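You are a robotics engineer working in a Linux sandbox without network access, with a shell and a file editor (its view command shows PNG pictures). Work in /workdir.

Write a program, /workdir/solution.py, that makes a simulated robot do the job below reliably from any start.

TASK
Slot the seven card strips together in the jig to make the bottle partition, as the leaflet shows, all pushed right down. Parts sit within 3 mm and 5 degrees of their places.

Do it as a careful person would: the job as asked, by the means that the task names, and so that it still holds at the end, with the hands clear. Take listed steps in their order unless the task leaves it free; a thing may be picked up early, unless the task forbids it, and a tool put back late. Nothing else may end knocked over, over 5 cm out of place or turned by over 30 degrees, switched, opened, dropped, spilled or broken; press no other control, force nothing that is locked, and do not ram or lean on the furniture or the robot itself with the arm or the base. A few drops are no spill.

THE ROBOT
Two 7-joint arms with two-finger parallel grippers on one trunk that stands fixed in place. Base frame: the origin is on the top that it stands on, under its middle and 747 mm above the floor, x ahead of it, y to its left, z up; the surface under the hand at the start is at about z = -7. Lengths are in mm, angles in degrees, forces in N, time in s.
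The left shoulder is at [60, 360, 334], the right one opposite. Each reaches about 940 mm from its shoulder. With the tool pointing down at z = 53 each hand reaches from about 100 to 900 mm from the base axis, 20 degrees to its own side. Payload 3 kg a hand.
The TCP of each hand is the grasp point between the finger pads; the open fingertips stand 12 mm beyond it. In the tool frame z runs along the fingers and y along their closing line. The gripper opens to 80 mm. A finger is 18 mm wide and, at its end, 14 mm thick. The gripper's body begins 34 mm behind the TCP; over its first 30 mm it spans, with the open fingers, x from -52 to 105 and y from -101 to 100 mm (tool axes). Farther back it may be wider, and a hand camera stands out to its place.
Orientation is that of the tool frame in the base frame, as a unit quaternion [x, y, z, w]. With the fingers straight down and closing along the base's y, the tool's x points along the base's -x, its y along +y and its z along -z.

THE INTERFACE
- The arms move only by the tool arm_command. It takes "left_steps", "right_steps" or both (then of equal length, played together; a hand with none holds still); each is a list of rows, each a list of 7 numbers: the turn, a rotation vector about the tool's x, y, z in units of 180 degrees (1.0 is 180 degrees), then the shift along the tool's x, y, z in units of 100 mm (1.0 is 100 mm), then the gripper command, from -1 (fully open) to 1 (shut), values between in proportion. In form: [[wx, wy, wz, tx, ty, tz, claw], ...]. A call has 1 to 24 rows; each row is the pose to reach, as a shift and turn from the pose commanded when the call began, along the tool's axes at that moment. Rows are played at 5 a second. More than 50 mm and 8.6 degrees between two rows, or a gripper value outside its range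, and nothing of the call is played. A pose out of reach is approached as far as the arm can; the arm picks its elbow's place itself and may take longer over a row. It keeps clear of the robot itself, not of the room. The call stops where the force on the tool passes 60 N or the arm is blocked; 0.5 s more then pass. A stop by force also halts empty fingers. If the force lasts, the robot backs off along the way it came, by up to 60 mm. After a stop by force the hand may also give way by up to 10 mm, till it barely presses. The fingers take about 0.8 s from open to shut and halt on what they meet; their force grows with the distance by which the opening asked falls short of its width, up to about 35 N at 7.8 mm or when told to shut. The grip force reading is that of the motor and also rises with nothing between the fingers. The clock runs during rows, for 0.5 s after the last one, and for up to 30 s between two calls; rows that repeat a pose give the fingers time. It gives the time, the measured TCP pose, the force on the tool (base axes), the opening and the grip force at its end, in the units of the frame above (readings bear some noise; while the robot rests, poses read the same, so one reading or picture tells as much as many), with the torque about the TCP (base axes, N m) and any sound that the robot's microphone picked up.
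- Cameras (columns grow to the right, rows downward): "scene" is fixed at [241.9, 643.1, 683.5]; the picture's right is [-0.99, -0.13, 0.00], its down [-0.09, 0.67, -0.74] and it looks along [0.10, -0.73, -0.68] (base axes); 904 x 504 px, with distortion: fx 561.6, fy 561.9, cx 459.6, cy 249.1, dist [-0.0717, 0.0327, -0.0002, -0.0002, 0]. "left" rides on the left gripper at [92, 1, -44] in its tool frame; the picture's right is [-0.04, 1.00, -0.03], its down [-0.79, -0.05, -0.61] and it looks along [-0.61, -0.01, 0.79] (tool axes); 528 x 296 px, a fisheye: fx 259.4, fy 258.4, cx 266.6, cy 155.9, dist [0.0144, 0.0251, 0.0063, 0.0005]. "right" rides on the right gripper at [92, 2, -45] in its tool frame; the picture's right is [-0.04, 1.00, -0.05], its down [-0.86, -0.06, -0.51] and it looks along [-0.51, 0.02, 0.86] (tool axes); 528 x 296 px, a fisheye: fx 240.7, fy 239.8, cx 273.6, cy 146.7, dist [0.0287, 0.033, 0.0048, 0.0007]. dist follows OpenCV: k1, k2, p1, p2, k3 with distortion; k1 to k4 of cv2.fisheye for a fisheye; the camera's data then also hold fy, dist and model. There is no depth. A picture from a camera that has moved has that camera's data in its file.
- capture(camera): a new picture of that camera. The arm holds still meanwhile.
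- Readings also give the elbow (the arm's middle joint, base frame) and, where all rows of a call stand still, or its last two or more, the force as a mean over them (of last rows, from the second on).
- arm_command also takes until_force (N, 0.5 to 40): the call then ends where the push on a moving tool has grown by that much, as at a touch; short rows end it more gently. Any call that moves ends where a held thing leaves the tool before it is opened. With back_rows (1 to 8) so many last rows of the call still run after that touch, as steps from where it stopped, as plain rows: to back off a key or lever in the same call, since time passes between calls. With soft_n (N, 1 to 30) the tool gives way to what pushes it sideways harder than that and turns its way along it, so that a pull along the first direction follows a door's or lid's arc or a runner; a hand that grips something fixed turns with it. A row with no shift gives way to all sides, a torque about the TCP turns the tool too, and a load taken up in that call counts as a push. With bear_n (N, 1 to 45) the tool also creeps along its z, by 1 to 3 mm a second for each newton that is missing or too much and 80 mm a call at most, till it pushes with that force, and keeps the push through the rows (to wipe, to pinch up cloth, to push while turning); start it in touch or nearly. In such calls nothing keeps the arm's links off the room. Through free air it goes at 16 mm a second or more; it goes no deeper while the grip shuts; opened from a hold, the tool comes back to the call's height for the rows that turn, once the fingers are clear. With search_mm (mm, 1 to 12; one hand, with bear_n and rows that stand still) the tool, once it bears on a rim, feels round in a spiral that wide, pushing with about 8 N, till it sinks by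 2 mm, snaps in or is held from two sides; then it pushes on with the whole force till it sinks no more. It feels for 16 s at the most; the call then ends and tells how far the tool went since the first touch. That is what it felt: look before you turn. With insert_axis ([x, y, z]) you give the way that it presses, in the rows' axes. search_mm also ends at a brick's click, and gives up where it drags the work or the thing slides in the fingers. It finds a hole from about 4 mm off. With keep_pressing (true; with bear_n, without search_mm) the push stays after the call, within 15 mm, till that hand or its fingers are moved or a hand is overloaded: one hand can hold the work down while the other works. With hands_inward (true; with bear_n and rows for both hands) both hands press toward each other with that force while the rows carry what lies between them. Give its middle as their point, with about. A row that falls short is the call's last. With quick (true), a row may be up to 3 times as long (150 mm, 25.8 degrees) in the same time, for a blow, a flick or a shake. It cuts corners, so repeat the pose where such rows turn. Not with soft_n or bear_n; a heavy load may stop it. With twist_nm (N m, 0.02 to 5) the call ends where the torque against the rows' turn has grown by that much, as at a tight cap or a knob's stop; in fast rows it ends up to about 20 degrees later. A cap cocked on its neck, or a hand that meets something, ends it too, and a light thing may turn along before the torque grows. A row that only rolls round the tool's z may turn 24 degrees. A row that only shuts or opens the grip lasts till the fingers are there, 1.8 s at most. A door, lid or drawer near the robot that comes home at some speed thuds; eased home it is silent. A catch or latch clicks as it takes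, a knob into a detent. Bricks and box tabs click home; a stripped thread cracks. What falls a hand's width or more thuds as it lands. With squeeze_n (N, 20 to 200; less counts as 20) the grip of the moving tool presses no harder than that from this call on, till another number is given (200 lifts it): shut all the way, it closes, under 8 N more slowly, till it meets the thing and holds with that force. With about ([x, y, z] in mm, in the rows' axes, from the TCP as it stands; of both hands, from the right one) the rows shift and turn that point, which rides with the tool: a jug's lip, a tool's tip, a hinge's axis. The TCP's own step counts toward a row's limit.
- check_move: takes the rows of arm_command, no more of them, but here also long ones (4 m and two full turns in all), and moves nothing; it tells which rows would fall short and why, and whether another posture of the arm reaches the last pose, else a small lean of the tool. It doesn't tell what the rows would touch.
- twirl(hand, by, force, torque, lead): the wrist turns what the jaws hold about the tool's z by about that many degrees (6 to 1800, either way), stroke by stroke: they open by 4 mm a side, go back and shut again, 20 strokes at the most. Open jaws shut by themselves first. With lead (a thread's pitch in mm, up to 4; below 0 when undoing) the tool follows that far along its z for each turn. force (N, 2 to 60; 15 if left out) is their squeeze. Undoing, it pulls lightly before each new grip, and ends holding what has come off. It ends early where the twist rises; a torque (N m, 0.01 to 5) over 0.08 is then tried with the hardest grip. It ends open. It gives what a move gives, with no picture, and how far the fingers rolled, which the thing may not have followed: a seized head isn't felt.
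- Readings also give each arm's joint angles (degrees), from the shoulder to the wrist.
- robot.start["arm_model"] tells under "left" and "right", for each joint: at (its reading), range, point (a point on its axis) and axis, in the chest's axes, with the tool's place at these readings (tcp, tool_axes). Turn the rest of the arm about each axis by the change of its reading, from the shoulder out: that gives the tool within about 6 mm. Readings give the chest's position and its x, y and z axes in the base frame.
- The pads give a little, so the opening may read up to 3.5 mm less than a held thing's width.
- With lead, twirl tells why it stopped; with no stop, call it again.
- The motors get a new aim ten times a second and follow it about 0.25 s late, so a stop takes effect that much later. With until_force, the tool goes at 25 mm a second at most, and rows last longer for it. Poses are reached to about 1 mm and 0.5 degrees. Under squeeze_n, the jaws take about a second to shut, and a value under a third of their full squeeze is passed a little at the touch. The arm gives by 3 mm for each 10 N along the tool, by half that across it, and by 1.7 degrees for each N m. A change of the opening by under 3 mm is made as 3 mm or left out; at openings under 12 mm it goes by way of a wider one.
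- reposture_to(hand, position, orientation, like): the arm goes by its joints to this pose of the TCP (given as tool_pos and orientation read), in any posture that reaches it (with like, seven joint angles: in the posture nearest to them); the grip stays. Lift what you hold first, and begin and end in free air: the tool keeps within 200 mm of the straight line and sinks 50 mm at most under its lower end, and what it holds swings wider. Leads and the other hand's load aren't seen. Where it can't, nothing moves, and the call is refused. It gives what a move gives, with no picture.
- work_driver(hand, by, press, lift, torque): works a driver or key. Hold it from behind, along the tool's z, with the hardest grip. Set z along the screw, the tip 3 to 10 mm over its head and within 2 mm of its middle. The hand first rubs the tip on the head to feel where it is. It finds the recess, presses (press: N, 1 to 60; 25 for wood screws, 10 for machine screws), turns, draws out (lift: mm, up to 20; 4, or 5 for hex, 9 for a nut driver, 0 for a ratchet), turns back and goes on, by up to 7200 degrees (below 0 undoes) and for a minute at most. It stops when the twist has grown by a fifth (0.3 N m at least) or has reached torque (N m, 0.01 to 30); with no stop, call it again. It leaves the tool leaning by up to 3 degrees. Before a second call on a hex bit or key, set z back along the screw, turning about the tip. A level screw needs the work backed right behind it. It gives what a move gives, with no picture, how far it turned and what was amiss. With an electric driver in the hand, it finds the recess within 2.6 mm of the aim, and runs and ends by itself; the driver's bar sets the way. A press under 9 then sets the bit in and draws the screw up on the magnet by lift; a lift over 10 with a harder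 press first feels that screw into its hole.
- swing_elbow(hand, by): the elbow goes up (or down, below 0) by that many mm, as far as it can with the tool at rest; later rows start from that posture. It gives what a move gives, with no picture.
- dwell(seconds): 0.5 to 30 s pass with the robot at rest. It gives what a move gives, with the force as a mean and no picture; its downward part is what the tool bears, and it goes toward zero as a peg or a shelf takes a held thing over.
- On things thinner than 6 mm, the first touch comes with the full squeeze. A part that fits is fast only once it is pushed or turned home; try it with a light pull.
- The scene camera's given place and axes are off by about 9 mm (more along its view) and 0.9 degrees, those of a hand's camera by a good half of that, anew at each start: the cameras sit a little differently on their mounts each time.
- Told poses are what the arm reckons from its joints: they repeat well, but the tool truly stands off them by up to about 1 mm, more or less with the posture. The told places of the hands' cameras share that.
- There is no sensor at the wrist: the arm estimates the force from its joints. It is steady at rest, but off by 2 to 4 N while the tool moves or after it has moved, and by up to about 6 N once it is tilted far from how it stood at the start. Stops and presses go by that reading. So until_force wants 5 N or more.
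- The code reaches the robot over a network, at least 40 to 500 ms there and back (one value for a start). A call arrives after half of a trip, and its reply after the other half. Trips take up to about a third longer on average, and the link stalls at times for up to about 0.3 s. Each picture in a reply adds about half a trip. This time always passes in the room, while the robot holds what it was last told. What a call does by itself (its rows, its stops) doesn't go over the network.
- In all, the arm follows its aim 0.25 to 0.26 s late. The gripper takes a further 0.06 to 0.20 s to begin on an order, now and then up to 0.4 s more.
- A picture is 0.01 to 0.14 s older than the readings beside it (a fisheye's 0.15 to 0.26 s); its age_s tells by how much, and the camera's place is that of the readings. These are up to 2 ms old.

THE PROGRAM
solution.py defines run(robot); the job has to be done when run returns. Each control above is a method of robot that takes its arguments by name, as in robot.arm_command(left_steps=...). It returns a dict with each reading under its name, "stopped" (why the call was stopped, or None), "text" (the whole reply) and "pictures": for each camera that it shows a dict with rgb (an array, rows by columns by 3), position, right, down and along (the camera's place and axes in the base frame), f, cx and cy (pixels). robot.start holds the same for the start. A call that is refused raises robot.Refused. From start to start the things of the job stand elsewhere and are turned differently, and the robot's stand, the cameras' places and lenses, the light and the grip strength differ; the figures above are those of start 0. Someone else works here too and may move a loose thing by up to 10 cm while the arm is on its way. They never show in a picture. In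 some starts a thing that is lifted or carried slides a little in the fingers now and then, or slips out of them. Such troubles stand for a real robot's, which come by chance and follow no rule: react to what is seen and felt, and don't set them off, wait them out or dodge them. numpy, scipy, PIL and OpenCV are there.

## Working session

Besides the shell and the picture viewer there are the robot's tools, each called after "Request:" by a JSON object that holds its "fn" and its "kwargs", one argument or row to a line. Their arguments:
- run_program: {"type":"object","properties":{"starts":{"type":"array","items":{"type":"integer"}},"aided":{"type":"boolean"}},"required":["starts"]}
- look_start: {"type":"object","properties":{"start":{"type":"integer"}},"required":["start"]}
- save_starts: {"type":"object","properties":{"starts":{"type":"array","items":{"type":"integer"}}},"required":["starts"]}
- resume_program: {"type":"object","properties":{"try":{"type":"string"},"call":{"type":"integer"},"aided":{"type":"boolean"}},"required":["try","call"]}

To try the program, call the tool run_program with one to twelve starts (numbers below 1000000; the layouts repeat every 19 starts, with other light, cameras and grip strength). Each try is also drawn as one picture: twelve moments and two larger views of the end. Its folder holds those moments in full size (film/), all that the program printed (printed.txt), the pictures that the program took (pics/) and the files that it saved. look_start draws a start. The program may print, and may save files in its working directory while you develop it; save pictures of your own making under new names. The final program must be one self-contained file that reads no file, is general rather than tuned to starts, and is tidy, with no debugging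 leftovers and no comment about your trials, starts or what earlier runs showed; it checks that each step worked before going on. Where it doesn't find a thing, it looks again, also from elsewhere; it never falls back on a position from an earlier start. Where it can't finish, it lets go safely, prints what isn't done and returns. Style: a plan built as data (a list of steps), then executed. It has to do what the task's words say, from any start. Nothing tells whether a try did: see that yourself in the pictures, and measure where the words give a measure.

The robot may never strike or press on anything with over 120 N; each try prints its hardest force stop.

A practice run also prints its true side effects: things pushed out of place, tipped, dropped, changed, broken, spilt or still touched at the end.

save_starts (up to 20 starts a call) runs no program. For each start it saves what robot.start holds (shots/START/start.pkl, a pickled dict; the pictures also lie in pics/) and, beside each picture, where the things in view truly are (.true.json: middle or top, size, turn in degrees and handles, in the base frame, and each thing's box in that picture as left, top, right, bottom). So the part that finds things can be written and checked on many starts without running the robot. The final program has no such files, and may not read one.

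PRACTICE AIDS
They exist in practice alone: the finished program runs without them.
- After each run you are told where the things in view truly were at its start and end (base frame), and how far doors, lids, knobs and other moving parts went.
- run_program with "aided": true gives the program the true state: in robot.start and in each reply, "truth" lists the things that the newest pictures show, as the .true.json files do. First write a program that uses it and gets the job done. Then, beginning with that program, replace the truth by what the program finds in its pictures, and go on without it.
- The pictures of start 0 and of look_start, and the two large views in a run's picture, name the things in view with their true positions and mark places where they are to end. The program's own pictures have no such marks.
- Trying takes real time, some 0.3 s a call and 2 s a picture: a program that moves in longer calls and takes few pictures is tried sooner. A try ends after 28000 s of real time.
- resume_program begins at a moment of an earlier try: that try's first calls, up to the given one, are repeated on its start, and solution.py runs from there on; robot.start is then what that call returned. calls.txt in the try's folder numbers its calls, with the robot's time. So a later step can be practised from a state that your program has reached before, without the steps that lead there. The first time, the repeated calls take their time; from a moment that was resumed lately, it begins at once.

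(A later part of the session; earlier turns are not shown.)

```bash
cd /workdir && ls -la . src dev && wc -l src/* && cat dev/build.py && cat dev/hook.py 2>/dev/null
```

```text
.:
total 132
drwxr-xr-x 11 agent agent  4096 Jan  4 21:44 .
drwxr-xr-x 22 root  root   4096 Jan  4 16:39 ..
drwxr-xr-x  2 agent agent  4096 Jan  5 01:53 dev
drwxr-xr-x  4 agent agent  4096 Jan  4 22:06 old
drwxr-xr-x  2 agent agent  4096 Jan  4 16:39 pics
drwxr-xr-x 91 agent agent  4096 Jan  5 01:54 runs
drwxr-xr-x 62 agent agent  4096 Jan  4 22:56 shots
-rw-r--r--  1 agent agent 87831 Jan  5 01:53 solution.py
drwxr-xr-x  2 agent agent  4096 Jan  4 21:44 src
drwxr-xr-x  2 agent agent  4096 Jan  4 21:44 src_v1
drwxr-xr-x  3 agent agent  4096 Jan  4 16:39 start0
drwxr-xr-x  2 agent agent  4096 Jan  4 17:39 v

dev:
total 232
drwxr-xr-x  2 agent agent 4096 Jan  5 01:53 .
drwxr-xr-x 11 agent agent 4096 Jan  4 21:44 ..
-rw-r--r--  1 agent agent  539 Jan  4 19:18 a1.py
-rw-r--r--  1 agent agent  527 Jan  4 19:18 a2.py
-rw-r--r--  1 agent agent 1158 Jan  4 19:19 a3.py
-rw-r--r--  1 agent agent  740 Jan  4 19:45 a4.py
-rw-r--r--  1 agent agent  374 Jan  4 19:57 a5.py
-rw-r--r--  1 agent agent  500 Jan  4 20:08 a6.py
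-rw-r--r--  1 agent agent  498 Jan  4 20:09 a7.py
-rw-r--r--  1 agent agent  726 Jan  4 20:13 a8.py
-rw-r--r--  1 agent agent 4334 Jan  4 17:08 aided1.py
-rw-r--r--  1 agent agent 2319 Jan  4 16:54 base.py
-rw-r--r--  1 agent agent  734 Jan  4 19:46 build.py
-rw-r--r--  1 agent agent 1281 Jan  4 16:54 e1.py
-rw-r--r--  1 agent agent  942 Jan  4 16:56 e2.py
-rw-r--r--  1 agent agent 1780 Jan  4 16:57 e3.py
-rw-r--r--  1 agent agent  719 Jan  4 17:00 e4.py
-rw-r--r--  1 agent agent  843 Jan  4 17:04 e5.py
-rw-r--r--  1 agent agent  675 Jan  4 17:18 e6.py
-rw-r--r--  1 agent agent 1223 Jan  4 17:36 e7.py
-rw-r--r--  1 agent agent  693 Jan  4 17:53 e8.py
-rw-r--r--  1 agent agent  111 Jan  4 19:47 ed.py
-rw-r--r--  1 agent agent 1935 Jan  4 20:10 f1.py
-rw-r--r--  1 agent agent 1163 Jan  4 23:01 f2.py
-rw-r--r--  1 agent agent 2634 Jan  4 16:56 g1.py
-rw-r--r--  1 agent agent 2321 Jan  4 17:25 g2.py
-rw-r--r--  1 agent agent 1864 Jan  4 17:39 g3.py
-rw-r--r--  1 agent agent 1172 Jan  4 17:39 g4.py
-rw-r--r--  1 agent agent 7384 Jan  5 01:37 hook.py
-rw-r--r--  1 agent agent  391 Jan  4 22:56 j1.py
-rw-r--r--  1 agent agent  509 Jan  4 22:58 j2.py
-rw-r--r--  1 agent agent 5638 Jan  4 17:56 job1.py
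-rw-r--r--  1 agent agent 2344 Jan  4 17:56 lib.py
-rw-r--r--  1 agent agent  708 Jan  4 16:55 mont.py
-rw-r--r--  1 agent agent  329 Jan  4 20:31 p.py
-rw-r--r--  1 agent agent  850 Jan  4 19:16 slips.py
-rw-r--r--  1 agent agent  885 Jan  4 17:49 t1.py
-rw-r--r--  1 agent agent  883 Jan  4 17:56 t2.py
-rw-r--r--  1 agent agent 2021 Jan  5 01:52 t3.py
-rw-r--r--  1 agent agent  558 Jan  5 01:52 t4.py
-rw-r--r--  1 agent agent  621 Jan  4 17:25 tr.py
-rw-r--r--  1 agent agent  598 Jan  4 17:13 u.py
-rw-r--r--  1 agent agent 1472 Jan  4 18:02 x1.py
-rw-r--r--  1 agent agent  139 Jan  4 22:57 x10.py
-rw-r--r--  1 agent agent 1382 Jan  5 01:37 x11.py
-rw-r--r--  1 agent agent 1341 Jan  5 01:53 x12.py
-rw-r--r--  1 agent agent 2119 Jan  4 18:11 x2.py
-rw-r--r--  1 agent agent  934 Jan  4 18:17 x3.py
-rw-r--r--  1 agent agent 1603 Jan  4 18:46 x4.py
-rw-r--r--  1 agent agent 1713 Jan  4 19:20 x5.py
-rw-r--r--  1 agent agent 1682 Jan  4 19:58 x6.py
-rw-r--r--  1 agent agent 1547 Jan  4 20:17 x7.py
-rw-r--r--  1 agent agent 1598 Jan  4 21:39 x8.py
-rw-r--r--  1 agent agent  700 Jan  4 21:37 x8h.py
-rw-r--r--  1 agent agent  523 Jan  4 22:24 x9.py

src:
total 108
drwxr-xr-x  2 agent agent  4096 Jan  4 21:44 .
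drwxr-xr-x 11 agent agent  4096 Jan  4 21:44 ..
-rw-r--r--  1 agent agent  2473 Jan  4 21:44 00_head.py
-rw-r--r--  1 agent agent  7947 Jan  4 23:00 10_arm.py
-rw-r--r--  1 agent agent  5801 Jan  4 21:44 20_view.py
-rw-r--r--  1 agent agent  8072 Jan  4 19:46 30_parts.py
-rw-r--r--  1 agent agent  4800 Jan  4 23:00 40_jig.py
-rw-r--r--  1 agent agent  2727 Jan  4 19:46 50_strips.py
-rw-r--r--  1 agent agent  6476 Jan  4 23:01 55_fallen.py
-rw-r--r--  1 agent agent  8527 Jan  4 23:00 60_hand.py
-rw-r--r--  1 agent agent  5731 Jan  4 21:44 70_load.py
-rw-r--r--  1 agent agent 13604 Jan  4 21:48 75_rescue.py
-rw-r--r--  1 agent agent 12947 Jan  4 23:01 80_job.py
   89 src/00_head.py
  182 src/10_arm.py
  126 src/20_view.py
  152 src/30_parts.py
   87 src/40_jig.py
   57 src/50_strips.py
  110 src/55_fallen.py
  170 src/60_hand.py
  119 src/70_load.py
  239 src/75_rescue.py
  273 src/80_job.py
 1604 total
import sys,glob,pickle,base64
# usage: build.py dev1.py [dev2.py ...] [RUN:CALL]
src=''.join(open(f).read() for f in sorted(glob.glob('src/*.py')))
res=''
if sys.argv[1:]==['final']:
    src=''.join(l[6:] if l.startswith('#final') else l for l in src.splitlines(True) if not l.rstrip().endswith('#dev'))
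    open('solution.py','w').write(src); compile(src,'solution.py','exec'); sys.exit()
for a in sys.argv[1:]:
    if ':' in a:
        run,n=a.split(':'); res="\nRESUME = %r\n"%base64.b64encode(pickle.load(open(f'runs/{run}/states.pkl','rb'))[int(n)])+f'RESUME_AT = {n}\n'
    else: src+='\n'+open(a).read()
open('solution.py','w').write(src+open('dev/hook.py').read()+res)
compile(open('solution.py').read(),'solution.py','exec')

DBG = {}; SHOWQ = False; SHOWT = False
np.set_printoptions(suppress=True, precision=2, linewidth=200)
import pickle as _pickle, time as _time, traceback as _tb
class _Spy:
    def __init__(s, robot):
        s._r = robot; s.start = robot.start; s.Refused = robot.Refused; s.log = []; s.lines = []; s.last = robot.start; s.tag = ''; s.n = 0; s.seen = []; s.drop_in = None; s.said = set()
        s.n = globals().get('RESUME_AT', 0); s.t0 = _time.time()
        if not s.n and ('left' not in s.start.get('pictures', {}) or 'right' not in s.start['pictures']):
            s.start = dict(s.start); s.start['pictures'] = {c: robot.capture(camera=c)['pictures'][c] for c in ('left', 'right', 'scene')}
    def __getattr__(s, name):
        f = getattr(s._r, name)
        def call(**kw):
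            fake = False
            if _time.time()-s.t0 > globals().get('LIMIT', 1500): raise KeyError('dev time limit')
            if name == 'arm_command' and s.drop_in is not None:
                key = [k for k in kw if k.endswith('_steps')][0]; rows = kw[key]
                if s.last[key[:-5]+'finger_gap'] < 4 and rows[0][6] == 1.0:
                    if s.drop_in < len(rows):
                        kw[key] = rows[:s.drop_in]+[row[:6]+[0.8] for row in (rows+rows[-1:]*2)[s.drop_in:s.drop_in+4]]; fake = True; s.drop_in = None
                    else: s.drop_in -= len(rows)
            r = f(**kw); s.n += 1
            if fake:
                r = dict(f(**{key: [[0, 0, 0, 0, 0, 0, 1.0]]*3})); s.n += 1; r['stopped'] = '): test drop, held thing left'
            if name == 'capture':
                c = kw['camera']; p = dict(r['pictures'][c]); p['side'] = c; p['tag'] = s.tag; p['n'] = s.n
                p['truth'] = r.get('truth'); p['read'] = {k: v for k, v in s.last.items() if k.startswith(('left_', 'right_'))}
                p['eye'] = {h.side: (h.eye.first_guess.at, h.eye.first_guess.yaw, h.eye.first_guess.scale, h.eye.values.copy()) for h in _hands if h.eye}.get(c)
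                p['png'] = cv2.imencode('.png', p.pop('rgb'))[1]
                s.log.append(p); s.lines.append(f'{s.n} capture {c} #{len(s.log)-1} {s.tag}')
            elif name == 'check_move':
                s.lines.append(f"{s.n} check {r['text'][:300]}")
            else:
                s.last = r
                for side in ('left', 'right'):
                    if side+'_steps' in kw or kw.get('hand') == side:
                        o = {k: v for k, v in kw.items() if not k.endswith('_steps')}
                        extra = [l for l in r['text'].split('\n') if not l.startswith(('left', 'right', 'time', 'chest', 'stopped', 'truth')) and l not in s.said]; s.said.update(extra)
                        P = Pose.of(r[side+'_tool_pos'], Rotation.from_quat(r[side+'_orientation']).as_matrix())
                        h = [h for h in _hands if h.side == side and h.eye]
                        J = Frame.level(h[0].jig.at, h[0].jig.yaw) if h else ORIGIN
                        f1 = lambda v: '['+' '.join('%.1f' % x for x in v)+']'
                        tr = ''
                        T = [t for t in r.get('truth') or [] if 'strip' in t['name']]
                        if T:
                            t = min(T, key=lambda t: norm(t['centre']-P.at+15*UP))
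                            if norm(t['centre']-P.at) < 70 and r[side+'_finger_gap'] < 4:
                                tr = ' in%s t%d' % (f1(turn('z', P.heading).T @ (t['centre']-P.at)), t['tilt']); T.remove(t)
                            for t in T:
                                key = (*t['centre'], t['tilt'])
                                if not any(np.abs(np.subtract(key, k)).max() < 1.5 for k in s.seen):
                                    s.seen.append(key); tr += ' NEW%s%s y%d t%d' % (t['name'][0], f1(J.inverse.point(t['centre'])), (t['yaw']-J.yaw+45) % 180-45, t['tilt'])
                        s.lines.append(f"{s.n} t{r['time']:.0f} {name[:3]} {side[0]} {f1(J.inverse.point(P.at))} h{wrap(P.heading-J.yaw):.1f} p{P.pitch:.1f} b{P.bank:.1f} F{f1(r[side+'_wrist_force'] @ J.axes)}{' T'+f1(10*np.array(r[side+'_torque']) @ J.axes) if SHOWT else ''} g{r[side+'_finger_gap']}{tr} {' '.join(f'{k[:5]}={v}' for k, v in o.items())} {('STOP '+r['stopped'].split('):')[-1][:40]) if r['stopped'] else ''} {extra or ''}" + (f" q{[round(x) for x in r[side+'_joint angles']]}" if SHOWQ else ''))
            return r
        return call
_run = run
def run(robot):
    spy = _Spy(robot); t0 = _time.time(); c0 = _time.process_time()
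    globals()['_spy'] = spy
    try:
        _run(spy)
    except Exception:
        print(_tb.format_exc()[-500:])
    finally:
        _pickle.dump({'log': spy.log, 'truth': robot.start.get('truth')}, open('log.pkl', 'wb'))
        open('trace.txt', 'w').write('\n'.join(spy.lines)+'\n')
        _score(); print('real %.0f cpu %.0f' % (_time.time()-t0, _time.process_time()-c0))
def say(t): print(t, end=' ')
def note(*a):
    _spy.lines.append('   # '+' '.join(str(x) for x in a))

_hands = []
_hi = Hand.__init__
def _hinit(self, *a):
    _hi(self, *a); _hands.append(self)
Hand.__init__ = _hinit

import io as _io, base64 as _b64
_states = {}
class _P(_pickle.Pickler):
    def persistent_id(self, o):
        if isinstance(o, type) and globals().get(o.__name__) is o and o is not Rotation: return o.__name__
        if o is _spy: return '_spy'
class _U(_pickle.Unpickler):
    def persistent_load(self, name): return globals()[name]
def checkpoint(what, label=''):
    f = _io.BytesIO(); _P(f).dump(what); _states[_spy.n] = f.getvalue(); note('CHECKPOINT', _spy.n, label)
    _pickle.dump(_states, open('states.pkl', 'wb'))
def restore():
    if 'RESUME' not in globals(): return None
    what = _U(_io.BytesIO(_b64.b64decode(RESUME))).load()
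    _hands[:] = (what[0] if isinstance(what, tuple) else what).hands
    return what
def _score():
    h = [h for h in _hands if h.eye]
    if not h: return
    T = [t for t in _spy._r.capture(camera='scene').get('truth') or [] if 'strip' in t['name']]
    J = Frame.level(h[0].jig.at, h[0].jig.yaw)
    if T: print('\nEND', ' '.join('%s%d,%d,%d/%d' % (t['name'][0], *J.inverse.point(t['centre']).round(), t['tilt']) for t in T))

_cases = []
def report(job, hand, spot, expected, strip):
    b = DBG.get('best'); T = {}
    for p in _spy.log[-4:]:
        for t in p['truth'] or []:
            if 'strip' in t['name']: T[tuple(t['centre'])] = t
    T = [dict(t, at=hand.jig.inverse.point(t['centre'])) for t in T.values()]
    T = [t for t in T if all(norm(t['at']-k.frame.at) > 7 for k in job.loose+job.seated)]
    _cases.append(dict(tag=_spy.tag, kinds=job.missing_kinds(), spot=spot, T=T, racks={k: (f.at, f.axes) for k, f in job.racks.items()}, **{n: [(q.kind, q.frame.at, q.frame.axes) for q in L] for n, L in dict(loose=job.loose, seated=job.seated, expected=expected).items()}))
    _pickle.dump(_cases, open('cases.pkl', 'wb'))
    if b:
        t = min(T, key=lambda t: norm(t['at']-b.frame.at), default=None); tilt = np.degrees(np.arccos(b.frame.axes[2, 2]))
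        bad = t and (norm(t['at']-b.frame.at) > 3.5 or abs(t['tilt']-tilt) > 8)
        m = '<%s%d,%d,%d t%d y%d w%d%s>' % ('' if strip else 'NONE ', *b.frame.at, tilt, b.frame.yaw, DBG['worth'], ' TRUE %d,%d,%d t%d' % (*t['at'], t['tilt']) if bad else '' if t else '?')
        say(m); note(m)

if 'before' not in globals():
    def before(job, step): pass
```

```bash
cd /workdir && cat src/00_head.py src/10_arm.py
```

```text
"""Slot seven card strips together in a jig to make a bottle partition."""
import itertools
from contextlib import suppress
from dataclasses import dataclass, replace
from functools import cached_property
from typing import Callable

import cv2
import numpy as np
from scipy.ndimage import gaussian_filter1d, grey_erosion
from scipy.spatial.transform import Rotation

UP = np.array([0.0, 0.0, 1.0])


class Trouble(Exception):
    """A step did not work out."""


class OutOfReach(Trouble):
    """An arm fell short of a pose."""


def turn(axes, degrees):
    return Rotation.from_euler(axes, degrees, degrees=True).as_matrix()


def spin(vector):
    return Rotation.from_rotvec(vector, degrees=True).as_matrix()


def spin_of(matrix):
    return Rotation.from_matrix(matrix).as_rotvec(degrees=True)


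def wrap(degrees):
    return (degrees + 180.0) % 360.0 - 180.0


def norm(vectors):
    return np.linalg.norm(vectors, axis=-1)


def around(reach, step):
    """Even steps to both sides of zero."""
    return step * np.arange(-(reach // step), reach // step + 1)


def grid(*ranges):
    """Every combination of the given values, one to a row."""
    return np.stack(np.meshgrid(*ranges, indexing="ij"), -1).reshape(-1, len(ranges)).astype(float)


@dataclass(frozen=True, eq=False)
class Frame:
    """Where a thing is: its origin, its axes as columns, and its size against nominal."""
    at: np.ndarray
    axes: np.ndarray
    scale: float = 1.0

    @classmethod
    def level(cls, at, yaw=0.0, scale=1.0):
        return cls(np.array(at, float), turn("z", yaw), scale)

    @property
    def yaw(self):
        return np.degrees(np.arctan2(self.axes[1, 0], self.axes[0, 0]))

    @property
    def inverse(self):
        return Frame(-self.at @ self.axes / self.scale, self.axes.T, 1.0 / self.scale)

    def point(self, own):
        return self.at + self.scale * np.asarray(own, float) @ self.axes.T

    def __matmul__(self, inner):
        return Frame(self.point(inner.at), self.axes @ inner.axes, self.scale * inner.scale)

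    def nudged(self, change, pivot=(0.0, 0.0, 0.0)):
        """Shifted by three numbers and turned by three more, in its own axes and about its own point."""
        axes = spin(change[3:])
        return self @ Frame(np.add(change[:3], pivot) - axes @ pivot, axes)

    def change_to(self, other):
        step = self.inverse @ other
        return np.concatenate([step.at, spin_of(step.axes)])


ORIGIN = Frame.level([0, 0, 0])

# ---------------------------------------------------------------- the arms

FINGERS_DOWN = np.diag([-1.0, 1.0, -1.0])
FINGERTIP = 12.0                 # beyond the TCP
GIVE = 0.3                       # mm along the tool for each newton
WRIST_BACK, WRIST_ASIDE = 207.0, 88.0
EASY_SPAN = (245.0, 670.0)       # shoulder to wrist, well within the elbow's range
FULL_SPAN = (195.0, 705.0)
ROLL_MIDDLE, ROLL_PLAY = -45.0, 140.0    # the last joint's range, less a margin
CRUISE_Z = 350.0                 # above all that stands on the table


@dataclass(frozen=True)
class Pose:
    """A tool pose. The heading runs from the hand's camera to its fingers; pitch lifts the camera."""
    at: np.ndarray
    heading: float
    pitch: float = 0.0
    bank: float = 0.0

    @classmethod
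    def of(cls, at, axes):
        heading, pitch, bank = Rotation.from_matrix(axes @ FINGERS_DOWN).as_euler("ZYX", degrees=True)
        return cls(np.array(at, float), heading, pitch, bank)

    @property
    def axes(self):
        return turn("ZYX", [self.heading, self.pitch, self.bank]) @ FINGERS_DOWN

    @property
    def frame(self):
        return Frame(self.at, self.axes)

    def shifted(self, by):
        return replace(self, at=self.at + by)

    def raised(self, by):
        return self.shifted(by * UP)

    def at_height(self, z):
        return self.raised(z - self.at[2])


class Arm:
    """One arm: its readings, its reach and its moves."""

    def __init__(self, robot, side):
        self.robot, self.side = robot, side
        self.sign = 1.0 if side == "left" else -1.0
        start = robot.start
        self.shoulder = np.add(start["chest position"], start["arm_model"][side]["point"][0])
        self.read(start)
        self.aim = self.pose
        self.opening = self.gap
        self.missed = []

    def read(self, reply):
        def own(name):
            return reply[f"{self.side}_{name}"]
        self.pose = Pose.of(own("tool_pos"), Rotation.from_quat(own("orientation")).as_matrix())
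        self.force = np.array(own("wrist_force"), float)
        self.gap = own("finger_gap")
        self.joints = own("joint angles")
        self.elbow = np.array(own("elbow"), float)

    @property
    def holds(self):
        return self.opening == 0.0 and self.gap > 0.25

    def wrist_offset(self, pose):
        return pose.at - WRIST_BACK * pose.axes[:, 2] - self.shoulder

    def span(self, pose):
        """Distance from shoulder to wrist with the elbow up."""
        offset, axis = self.wrist_offset(pose), pose.axes[:, 2]
        along = offset @ axis
        return np.hypot(along, norm(offset - along * axis) - WRIST_ASIDE)

    def bearing(self, pose):
        offset = self.wrist_offset(pose)
        return np.degrees(np.arctan2(offset[1], offset[0]))

    def roll(self, pose):
        """How far the last joint stands from the middle of its range."""
        return wrap(self.sign * (pose.heading - self.bearing(pose)) - ROLL_MIDDLE)

    def strain(self, pose):
        """0 for an easy pose, 1 at the edge of the reach; more beyond it, and near poses that the arm has missed."""
        span = self.span(pose)
        misses = sum(norm((pose.at - other.at)[:2]) < 100.0 and abs(wrap(pose.heading - other.heading)) < 40.0
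                     for other in self.missed)
        return 0.3 * misses + max(0.0, (EASY_SPAN[0] - span) / (EASY_SPAN[0] - FULL_SPAN[0]),
                                  (span - EASY_SPAN[1]) / (FULL_SPAN[1] - EASY_SPAN[1]),
                                  (abs(self.roll(pose)) - ROLL_PLAY) / 15.0 + 1.0)

    def within(self, pose, low=EASY_SPAN[0], high=EASY_SPAN[1]):
        """The pose, moved toward or away from the shoulder till the span is within the limits."""
        for _ in range(6):
            span = self.span(pose)
            pose = pose.shifted(turn("z", self.bearing(pose))[:, 0] * (np.clip(span, low, high) - span))
        return pose

    def play(self, poses, **options):
        """Go through the poses. Returns why the arm stopped early, or None."""
        for first in range(0, len(poses), 20):
            part, origin, axes = poses[first:first + 20], self.aim, self.aim.axes
            rows = [[*map(float, spin_of(axes.T @ pose.axes) / 180.0),
                     *map(float, axes.T @ (pose.at - origin.at) / 100.0),
                     float(np.clip(1.0 - self.opening / 40.0, -1.0, 1.0))] for pose in part]
            reply = self.robot.arm_command(**{f"{self.side}_steps": rows}, **options)
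            self.read(reply)
            self.aim = part[-1]
            if reply["stopped"]:
                way = self.aim.at - origin.at
                got = np.clip((self.pose.at - origin.at) @ way / max(way @ way, 1e-6), 0.0, 1.0)
                self.aim = replace(self.pose, at=origin.at + got * way)
            self.follow_readings(bool(reply["stopped"]))
            if reply["stopped"]:
                return reply["stopped"]
        return None

    def follow_readings(self, stopped):
        """Keep the reckoned aim near the readings, unless a load holds the arm off its aim."""
        if norm(self.force) > 4.0 and not stopped:
            return
        miss = self.pose.at - self.aim.at
        twist = spin_of(self.pose.axes @ self.aim.axes.T)
        share = 1.0 if norm(miss) > 3.0 or norm(twist) > 1.5 else 0.25
        self.aim = Pose.of(self.aim.at + share * miss, spin(share * twist) @ self.aim.axes)

    def path(self, goal, step):
        """Poses along a line to the goal, turning the way the wrist can and skirting the shoulder."""
        origin = self.aim
        swing = self.sign * (self.roll(goal) - self.roll(origin)) + wrap(self.bearing(goal) - self.bearing(origin))
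        angles = np.array([swing, goal.pitch - origin.pitch, goal.bank - origin.bank])
        count = int(max(norm(goal.at - origin.at) / step, norm(angles) / 7.0)) + 1
        nearest = min(EASY_SPAN[0], self.span(origin) - 3.0, self.span(goal) - 3.0)
        begin = np.array([origin.heading, origin.pitch, origin.bank])
        poses = [Pose(origin.at + (goal.at - origin.at) * k, *(begin + angles * k))
                 for k in np.arange(1, count + 1) / count]
        if norm((goal.at - origin.at)[:2]) < 30.0:
            return poses
        return [self.cleared(self.within(pose, nearest, np.inf)) for pose in poses[:-1]] + poses[-1:]

    def cleared(self, pose):
        return pose

    def go(self, goal, step=30.0):
        """Move through free air, and make sure of the arrival."""
        for _ in range(3):
            stopped = self.play(self.path(goal, step) + [goal])
            if stopped:
                raise Trouble(f"the {self.side} arm was stopped: {stopped.split('): ')[-1]}")
            if norm(self.pose.at - goal.at) < 2.5 and norm(spin_of(self.pose.axes @ goal.axes.T)) < 1.5:
                return
        self.missed.append(goal)
        raise OutOfReach(f"the {self.side} arm does not reach {goal.at.round()}")

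    def feel(self, goal, force, step=4.0):
        """Move slowly toward the goal. True if the force ended the move."""
        return bool(self.play(self.path(goal, step), until_force=force))

    def set_jaws(self, opening):
        self.opening = opening
        self.play([self.aim] * 3)

    def lift_elbow(self):
        """Bring the elbow back up if it has wandered to the side."""
        across = turn("z", self.bearing(self.pose))[:, 1]
        if abs((self.elbow - self.shoulder) @ across) > 90.0:
            self.read(self.robot.swing_elbow(hand=self.side, by=200.0))

    def cruise(self, goal):
        """Go up high, and on to a pose up there."""
        if norm(self.aim.at - goal.at) > 10.0:
            if self.aim.at[2] < CRUISE_Z - 10.0:
                self.go(self.within(self.aim.at_height(CRUISE_Z)), 45.0)
            self.go(goal, 40.0)

    def park(self):
        self.cruise(Pose(self.shoulder + turn("z", 40.0 * self.sign)[:, 0] * 360.0, 0.0).at_height(CRUISE_Z))
```

```bash
cd /workdir && cat src/20_view.py src/30_parts.py
```

```text
# ---------------------------------------------------------------- shapes, in mm at nominal size

@dataclass(frozen=True, eq=False)
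class Shape:
    """A body as its edges (n, 2, 3) and as convex blocks, each a set of planes (k, 4)."""
    edges: np.ndarray
    blocks: tuple

    def __add__(self, other):
        return Shape(np.concatenate([self.edges, other.edges]), self.blocks + other.blocks)

    def placed(self, frame):
        def move(planes):
            normals = planes[:, :3] @ frame.axes.T
            return np.column_stack([normals, frame.scale * planes[:, 3] + normals @ frame.at])
        return Shape(frame.point(self.edges), tuple(map(move, self.blocks)))

    def distance(self, points):
        """About how far the points lie outside the body."""
        return np.min([(planes[:, :3] @ points.T - planes[:, 3:]).max(0) for planes in self.blocks], axis=0)

    def hides(self, eye, points, margin=-0.05):
        """Which points lie behind the body (grown by the margin) as seen from the eye."""
        hidden = np.zeros(len(points), bool)
        for planes in self.blocks:
            room = planes[:, 3] + margin - planes[:, :3] @ eye
            rate = (points - eye) @ planes[:, :3].T
            share = room / np.where(np.abs(rate) < 1e-9, 1e-9, rate)
            enter = np.where(rate <= -1e-9, share, 0.0).max(1)
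            leave = np.where(rate > -1e-9, share, 1.0).min(1)
            hidden |= np.maximum(enter, 0.0) < np.minimum(leave, 1.0)
        return hidden


NOTHING = Shape(np.zeros((0, 2, 3)), ())


def prism(outline, axis, low, high):
    """An outline in the two other axes, drawn out along one axis. It hides what its hull hides."""
    outline = np.array(outline, float)
    low, high = sorted((low, high))
    first, second = np.insert(outline, axis, low, 1), np.insert(outline, axis, high, 1)
    edges = np.concatenate([np.stack(pair, 1) for pair in (
        (first, np.roll(first, -1, 0)), (second, np.roll(second, -1, 0)), (first, second))])
    hull = outline[cv2.convexHull(outline.astype(np.float32), returnPoints=False)[:, 0]]
    sides = np.roll(hull, -1, 0) - hull
    normals = np.column_stack([sides[:, 1], -sides[:, 0]]) / norm(sides)[:, None]
    normals *= np.sign(np.sum(normals * (hull - hull.mean(0)), 1))[:, None]
    walls = np.column_stack([np.insert(normals, axis, 0.0, 1), np.sum(normals * hull, 1)])
    caps = [[*np.eye(3)[axis], high], [*-np.eye(3)[axis], -low]]
    return Shape(edges, (np.vstack([walls, caps]),))


def box(xs, ys, zs):
    return prism([(xs[0], ys[0]), (xs[1], ys[0]), (xs[1], ys[1]), (xs[0], ys[1])], 2, *zs)


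def dots(edges, counts):
    """So many points on each edge, and the edges' directions there."""
    edge = np.repeat(np.arange(len(counts)), counts)
    share = (np.arange(len(edge)) - (np.cumsum(counts) - counts)[edge] + 0.5) / counts[edge]
    ways = edges[edge, 1] - edges[edge, 0]
    return edges[edge, 0] + share[:, None] * ways, ways / norm(ways)[:, None]


PITCH, HEIGHT, CARD = 38.0, 56.0, 2.0
LENGTH = {"long": 174.0, "short": 136.0}
SLOTS = {"long": (-57.0, -19.0, 19.0, 57.0), "short": (-38.0, 0.0, 38.0)}
PLATE = np.array([79.6, 109.8])          # half the jig's width and length
TABLE_Z, RACK_Z = -12.0, -3.5            # the table and the racks' floors, against the jig's floor
RACK_SLOTS = {"left": (-34.0, 0.0, 34.0), "right": (-51.0, -17.0, 17.0, 51.0)}


def comb(slots, end, foot, top, axis, low, high):
    """A row of teeth, with a chamfered slot for a strip between each two."""
    def flank(at, side):
        if abs(at) == end:
            return [(at, foot), (at, top)]
        return [(at + 1.4 * side, foot), (at + 1.4 * side, top - 4.0), (at + 3.8 * side, top)]
    marks = (-end, *slots, end)
    return sum((prism(flank(first, 1) + flank(second, -1)[::-1], axis, low, high)
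                for first, second in zip(marks, marks[1:])), NOTHING)


def jig_shape():
    """The jig: a plate with a wall and a comb at each end. The long strips run along its y."""
    shape = box((-PLATE[0], PLATE[0]), (-PLATE[1], PLATE[1]), (TABLE_Z, 0.0))
    wall = np.array([(87.5, 0), (101, 0), (101, 24.3), (89.9, 24.3), (87.5, 20.2)])
    for end in (1, -1):
        shape += prism(wall * [end, 1], 0, -57.9, 57.9)
        shape += comb((-PITCH, 0.0, PITCH), 57.9, 0.0, 20.2, 1, 73.0 * end, 87.5 * end)
    return shape


def rack_shape(slots, comb_x):
    """A rack: a plate with two combs. Its strips run along its x."""
    end = slots[-1] + 19.0
    return sum((comb(slots, end, RACK_Z, RACK_Z + 14.0, 0, x - 9.0, x + 9.0) for x in (comb_x, -comb_x)),
               box((-50.0, 50.0), (-end, end), (TABLE_Z, RACK_Z)))


def strip_shape(kind, thickness=CARD):
    """An upright strip about its middle: x along it, y through it."""
    half, top = LENGTH[kind] / 2, HEIGHT / 2
    notch = [(-4.6, top), (-1.3, top - 5), (-1.3, 0), (1.3, 0), (1.3, top - 5), (4.6, top)]
    outline = [(-half, top), *[(slot + x, z) for slot in SLOTS[kind] for x, z in notch],
               (half, top), (half, -top), (-half, -top)]
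    return prism(np.array(outline) * [1, 1 if kind == "long" else -1], 1, -thickness / 2, thickness / 2)


def leaflet_depth(points):
    """How far points of the jig's frame lie within the room that is left for the leaflet, which leans behind it."""
    return points[..., 0] - 100.0 - 0.5 * (points[..., 2] - TABLE_Z)


def finger_shape(gap):
    """Both fingers in the tool's frame, a little oversize."""
    side = np.array([(-0.5, 13), (16, 13), (29, -20), (29, -60), (-0.5, -60)]) + [gap / 2, 0]
    return prism(side, 0, -10, 10) + prism(side * [-1, 1], 0, -10, 10)


JIG = jig_shape()
RACKS = {"left": rack_shape(RACK_SLOTS["left"], 38.0), "right": rack_shape(RACK_SLOTS["right"], 19.0)}
STRIPS = {kind: strip_shape(kind) for kind in LENGTH}


# ---------------------------------------------------------------- pictures and edges

def told_camera(picture):
    return Frame(np.array(picture["position"], float),
                 np.column_stack([picture[key] for key in ("right", "down", "along")]))


class View:
    """A picture with its camera's frame, and the fingers that stand in its way."""

    def __init__(self, picture, camera, fingers=NOTHING):
        self.picture, self.camera, self.fingers = picture, camera, fingers

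    @cached_property
    def image(self):
        """The picture with its dark parts lifted."""
        return 16.0 * np.sqrt(self.picture["rgb"].astype(np.float32) + 16.0)

    @cached_property
    def grain(self):
        """At each pixel, how clearly an edge runs there and which way, as a vector at twice its angle."""
        smooth = cv2.GaussianBlur(self.image, None, 0.7)
        du, dv = (cv2.Scharr(smooth, -1, *order) / 32.0 for order in ((1, 0), (0, 1)))
        moments = np.dstack([(du * du - dv * dv).sum(-1), 2 * (du * dv).sum(-1), (du * du + dv * dv).sum(-1)])
        moments = cv2.GaussianBlur(moments, None, 0.7)
        busy = cv2.dilate(moments[..., 2], np.ones((5, 5)))
        return moments[..., :2] / (0.75 * moments[..., 2] + 0.25 * busy + 6.0)[..., None]

    def project(self, points):
        x, y, z = np.moveaxis(((points - self.camera.at) @ self.camera.axes).astype(points.dtype), -1, 0)
        lens, k = self.picture, self.picture["dist"]
        radius = np.sqrt(x * x + y * y) + 1e-6
        angle = np.arctan2(radius, z)
        if lens["model"] == "fisheye":
            square = np.minimum(angle, 1.4) ** 2
            out = angle * (1 + square * (k[0] + square * (k[1] + square * (k[2] + square * k[3]))))
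        else:
            slope = np.tan(np.minimum(angle, 1.4))
            square = np.minimum(slope, 1.2) ** 2
            out = slope * (1 + square * (k[0] + square * (k[1] + square * k[4])))
        return np.stack([lens["cx"] + lens["f"] * out * x / radius, lens["cy"] + lens["fy"] * out * y / radius], -1)

    def shows(self, pixels, margin=3.0):
        height, width = self.image.shape[:2]
        u, v = pixels[..., 0], pixels[..., 1]
        inside = (u > margin) & (u < width - 1 - margin) & (v > margin) & (v < height - 1 - margin)
        return inside & (np.hypot(u - self.picture["cx"], v - self.picture["cy"]) < self.picture["f"])

    def trace(self, points, ways):
        """Where edge points lie in the picture, and the edges' normals there."""
        pixels = self.project(points)
        du, dv = np.moveaxis(self.project(points + 0.5 * ways) - pixels, -1, 0)
        size = np.sqrt(du * du + dv * dv) + 1e-6
        return pixels, np.stack([-dv / size, du / size], -1)

    def clearness(self, points, ways):
        """How well the picture bears out edges through these points: 1 at best, about 0 by chance."""
        pixels, normals = self.trace(points, ways)
        (u, v), (first, second) = np.moveaxis(normals, -1, 0), np.moveaxis(look_up(self.grain, pixels), -1, 0)
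        return (first * (u * u - v * v) + second * 2 * u * v) * self.shows(pixels)

    def sample(self, shape, frame, others=NOTHING, spacing=4.0):
        """Points some pixels apart, in the shape's own frame, on all of its edges that the view shows."""
        ends = self.project(frame.point(shape.edges))
        points, ways = dots(shape.edges, np.minimum(norm(ends[:, 1] - ends[:, 0]) / spacing + 0.3, 120).astype(int))
        there = frame.point(points)
        seen = self.shows(self.project(there))
        seen &= ~shape.placed(frame).hides(self.camera.at, there)
        seen &= ~(others + self.fingers).hides(self.camera.at, there, 0.5)
        return points[seen], ways[seen]

    def colour_steps(self, pixels, normals, reach):
        """The colour step near each expected edge point: where it is, and how sure."""
        offsets = around(reach + 2.5, 0.5)
        along = np.stack([normals[:, 1], -normals[:, 0]], -1)
        across = pixels[:, None] + offsets[:, None] * normals[:, None]
        colours = np.mean([look_up(self.image, across + k * along[:, None]) for k in (-1.3, 0.0, 1.3)], axis=0)
        offset, height = peak(2.0 * norm(gaussian_filter1d(colours, 1.2, axis=1, order=1)), offsets, reach)
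        return pixels + offset[:, None] * normals, np.clip((height - 2.0) / 6.0, 0.0, 1.0)


def look_up(image, pixels):
    flat = pixels.reshape(-1, 2).astype(np.float32)
    rows = np.resize(flat, (len(flat) // 512 + 1, 512, 2))
    found = cv2.remap(image, rows, None, cv2.INTER_LINEAR, borderMode=cv2.BORDER_REPLICATE)
    return found.reshape(-1, image.shape[2])[:len(flat)].reshape(*pixels.shape[:-1], image.shape[2])


def peak(strength, offsets, reach):
    """The best peak of each row of edge strengths, nearer ones preferred: its offset and height."""
    before, middle, after = strength[:, :-2], strength[:, 1:-1], strength[:, 2:]
    inner = offsets[1:-1]
    worth = np.sqrt(middle) * np.exp(-0.5 * (inner / (0.7 * reach)) ** 2)
    worth *= (middle >= before) & (middle > after) & (np.abs(inner) <= reach)
    best = np.arange(len(strength)), worth.argmax(1)
    bend = np.minimum(before[best] - 2 * middle[best] + after[best], -1e-9)
    fine = np.clip(0.5 * (before[best] - after[best]) / bend, -0.5, 0.5)
    return inner[best[1]] + fine * (offsets[1] - offsets[0]), middle[best] * (worth[best] > 0)


def settle(misses, weights, values, spread, tolerance, rounds):
    """Robust least squares for values that are expected near zero. Returns them with their covariance."""
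    for _ in range(rounds):
        now = misses(values)
        slopes = np.column_stack([(misses(values + 1e-3 * step) - now) / 1e-3 for step in np.diag(spread)])
        trust = weights / (1.0 + (now / tolerance) ** 2) ** 2
        doubt = np.linalg.inv(slopes.T @ (slopes * trust[:, None]) + np.eye(len(values)))
        values = values - spread * (doubt @ (slopes.T @ (trust * now) + values / spread))
    return values, doubt * np.outer(spread, spread)


@dataclass(frozen=True, eq=False)
class Fit:
    frame: Frame
    doubt: np.ndarray        # covariance of the frame's six numbers
    support: float           # the share of the edges in view that the pictures show there


def fit_shape(views, shape, guess, spread, reaches, others=NOTHING, pivot=(0.0, 0.0, 0.0)):
    """Move the shape from the guess till its edges lie on those of the pictures."""
    def misses(values):
        frame = guess.nudged(values, pivot)
        return np.concatenate([np.sum((view.project(frame.point(points)) - found) * normals, 1)
                               for view, points, normals, found, _ in matches])

    def match(view, frame, reach):
        points, ways = view.sample(shape, frame, others)
        pixels, normals = view.trace(frame.point(points), ways @ frame.axes.T)
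        return view, points, normals, *view.colour_steps(pixels, normals, reach)

    change = np.zeros(6)
    for reach in reaches:
        matches = [match(view, guess.nudged(change, pivot), reach) for view in views]
        weights = np.concatenate([sure for *_, sure in matches])
        change, doubt = settle(misses, weights, change, np.array(spread, float), reach / 2, 2)
    support = np.sum(weights * (np.abs(misses(change)) < 0.8)) / max(len(weights), 30)
    return Fit(guess.nudged(change, pivot), doubt, support)


def rate(view, points, ways, guess, changes, pivot=(0.0, 0.0, 0.0)):
    """The mean clearness of the edge points for each change to the guess."""
    worth = np.zeros(len(changes))
    turns, which = np.unique(changes[:, 3:], axis=0, return_inverse=True)
    for number, vector in enumerate(turns):
        frame = guess.nudged([0.0, 0.0, 0.0, *vector], pivot)
        rows = np.flatnonzero(which.ravel() == number)
        for part in np.array_split(rows, len(rows) // 1000 + 1):
            there = frame.point(points) + (changes[part, :3] @ guess.axes.T)[:, None]
            worth[part] = view.clearness(np.float32(there), np.float32(ways @ frame.axes.T)).sum(1)
    return worth / max(len(points), 1)
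```

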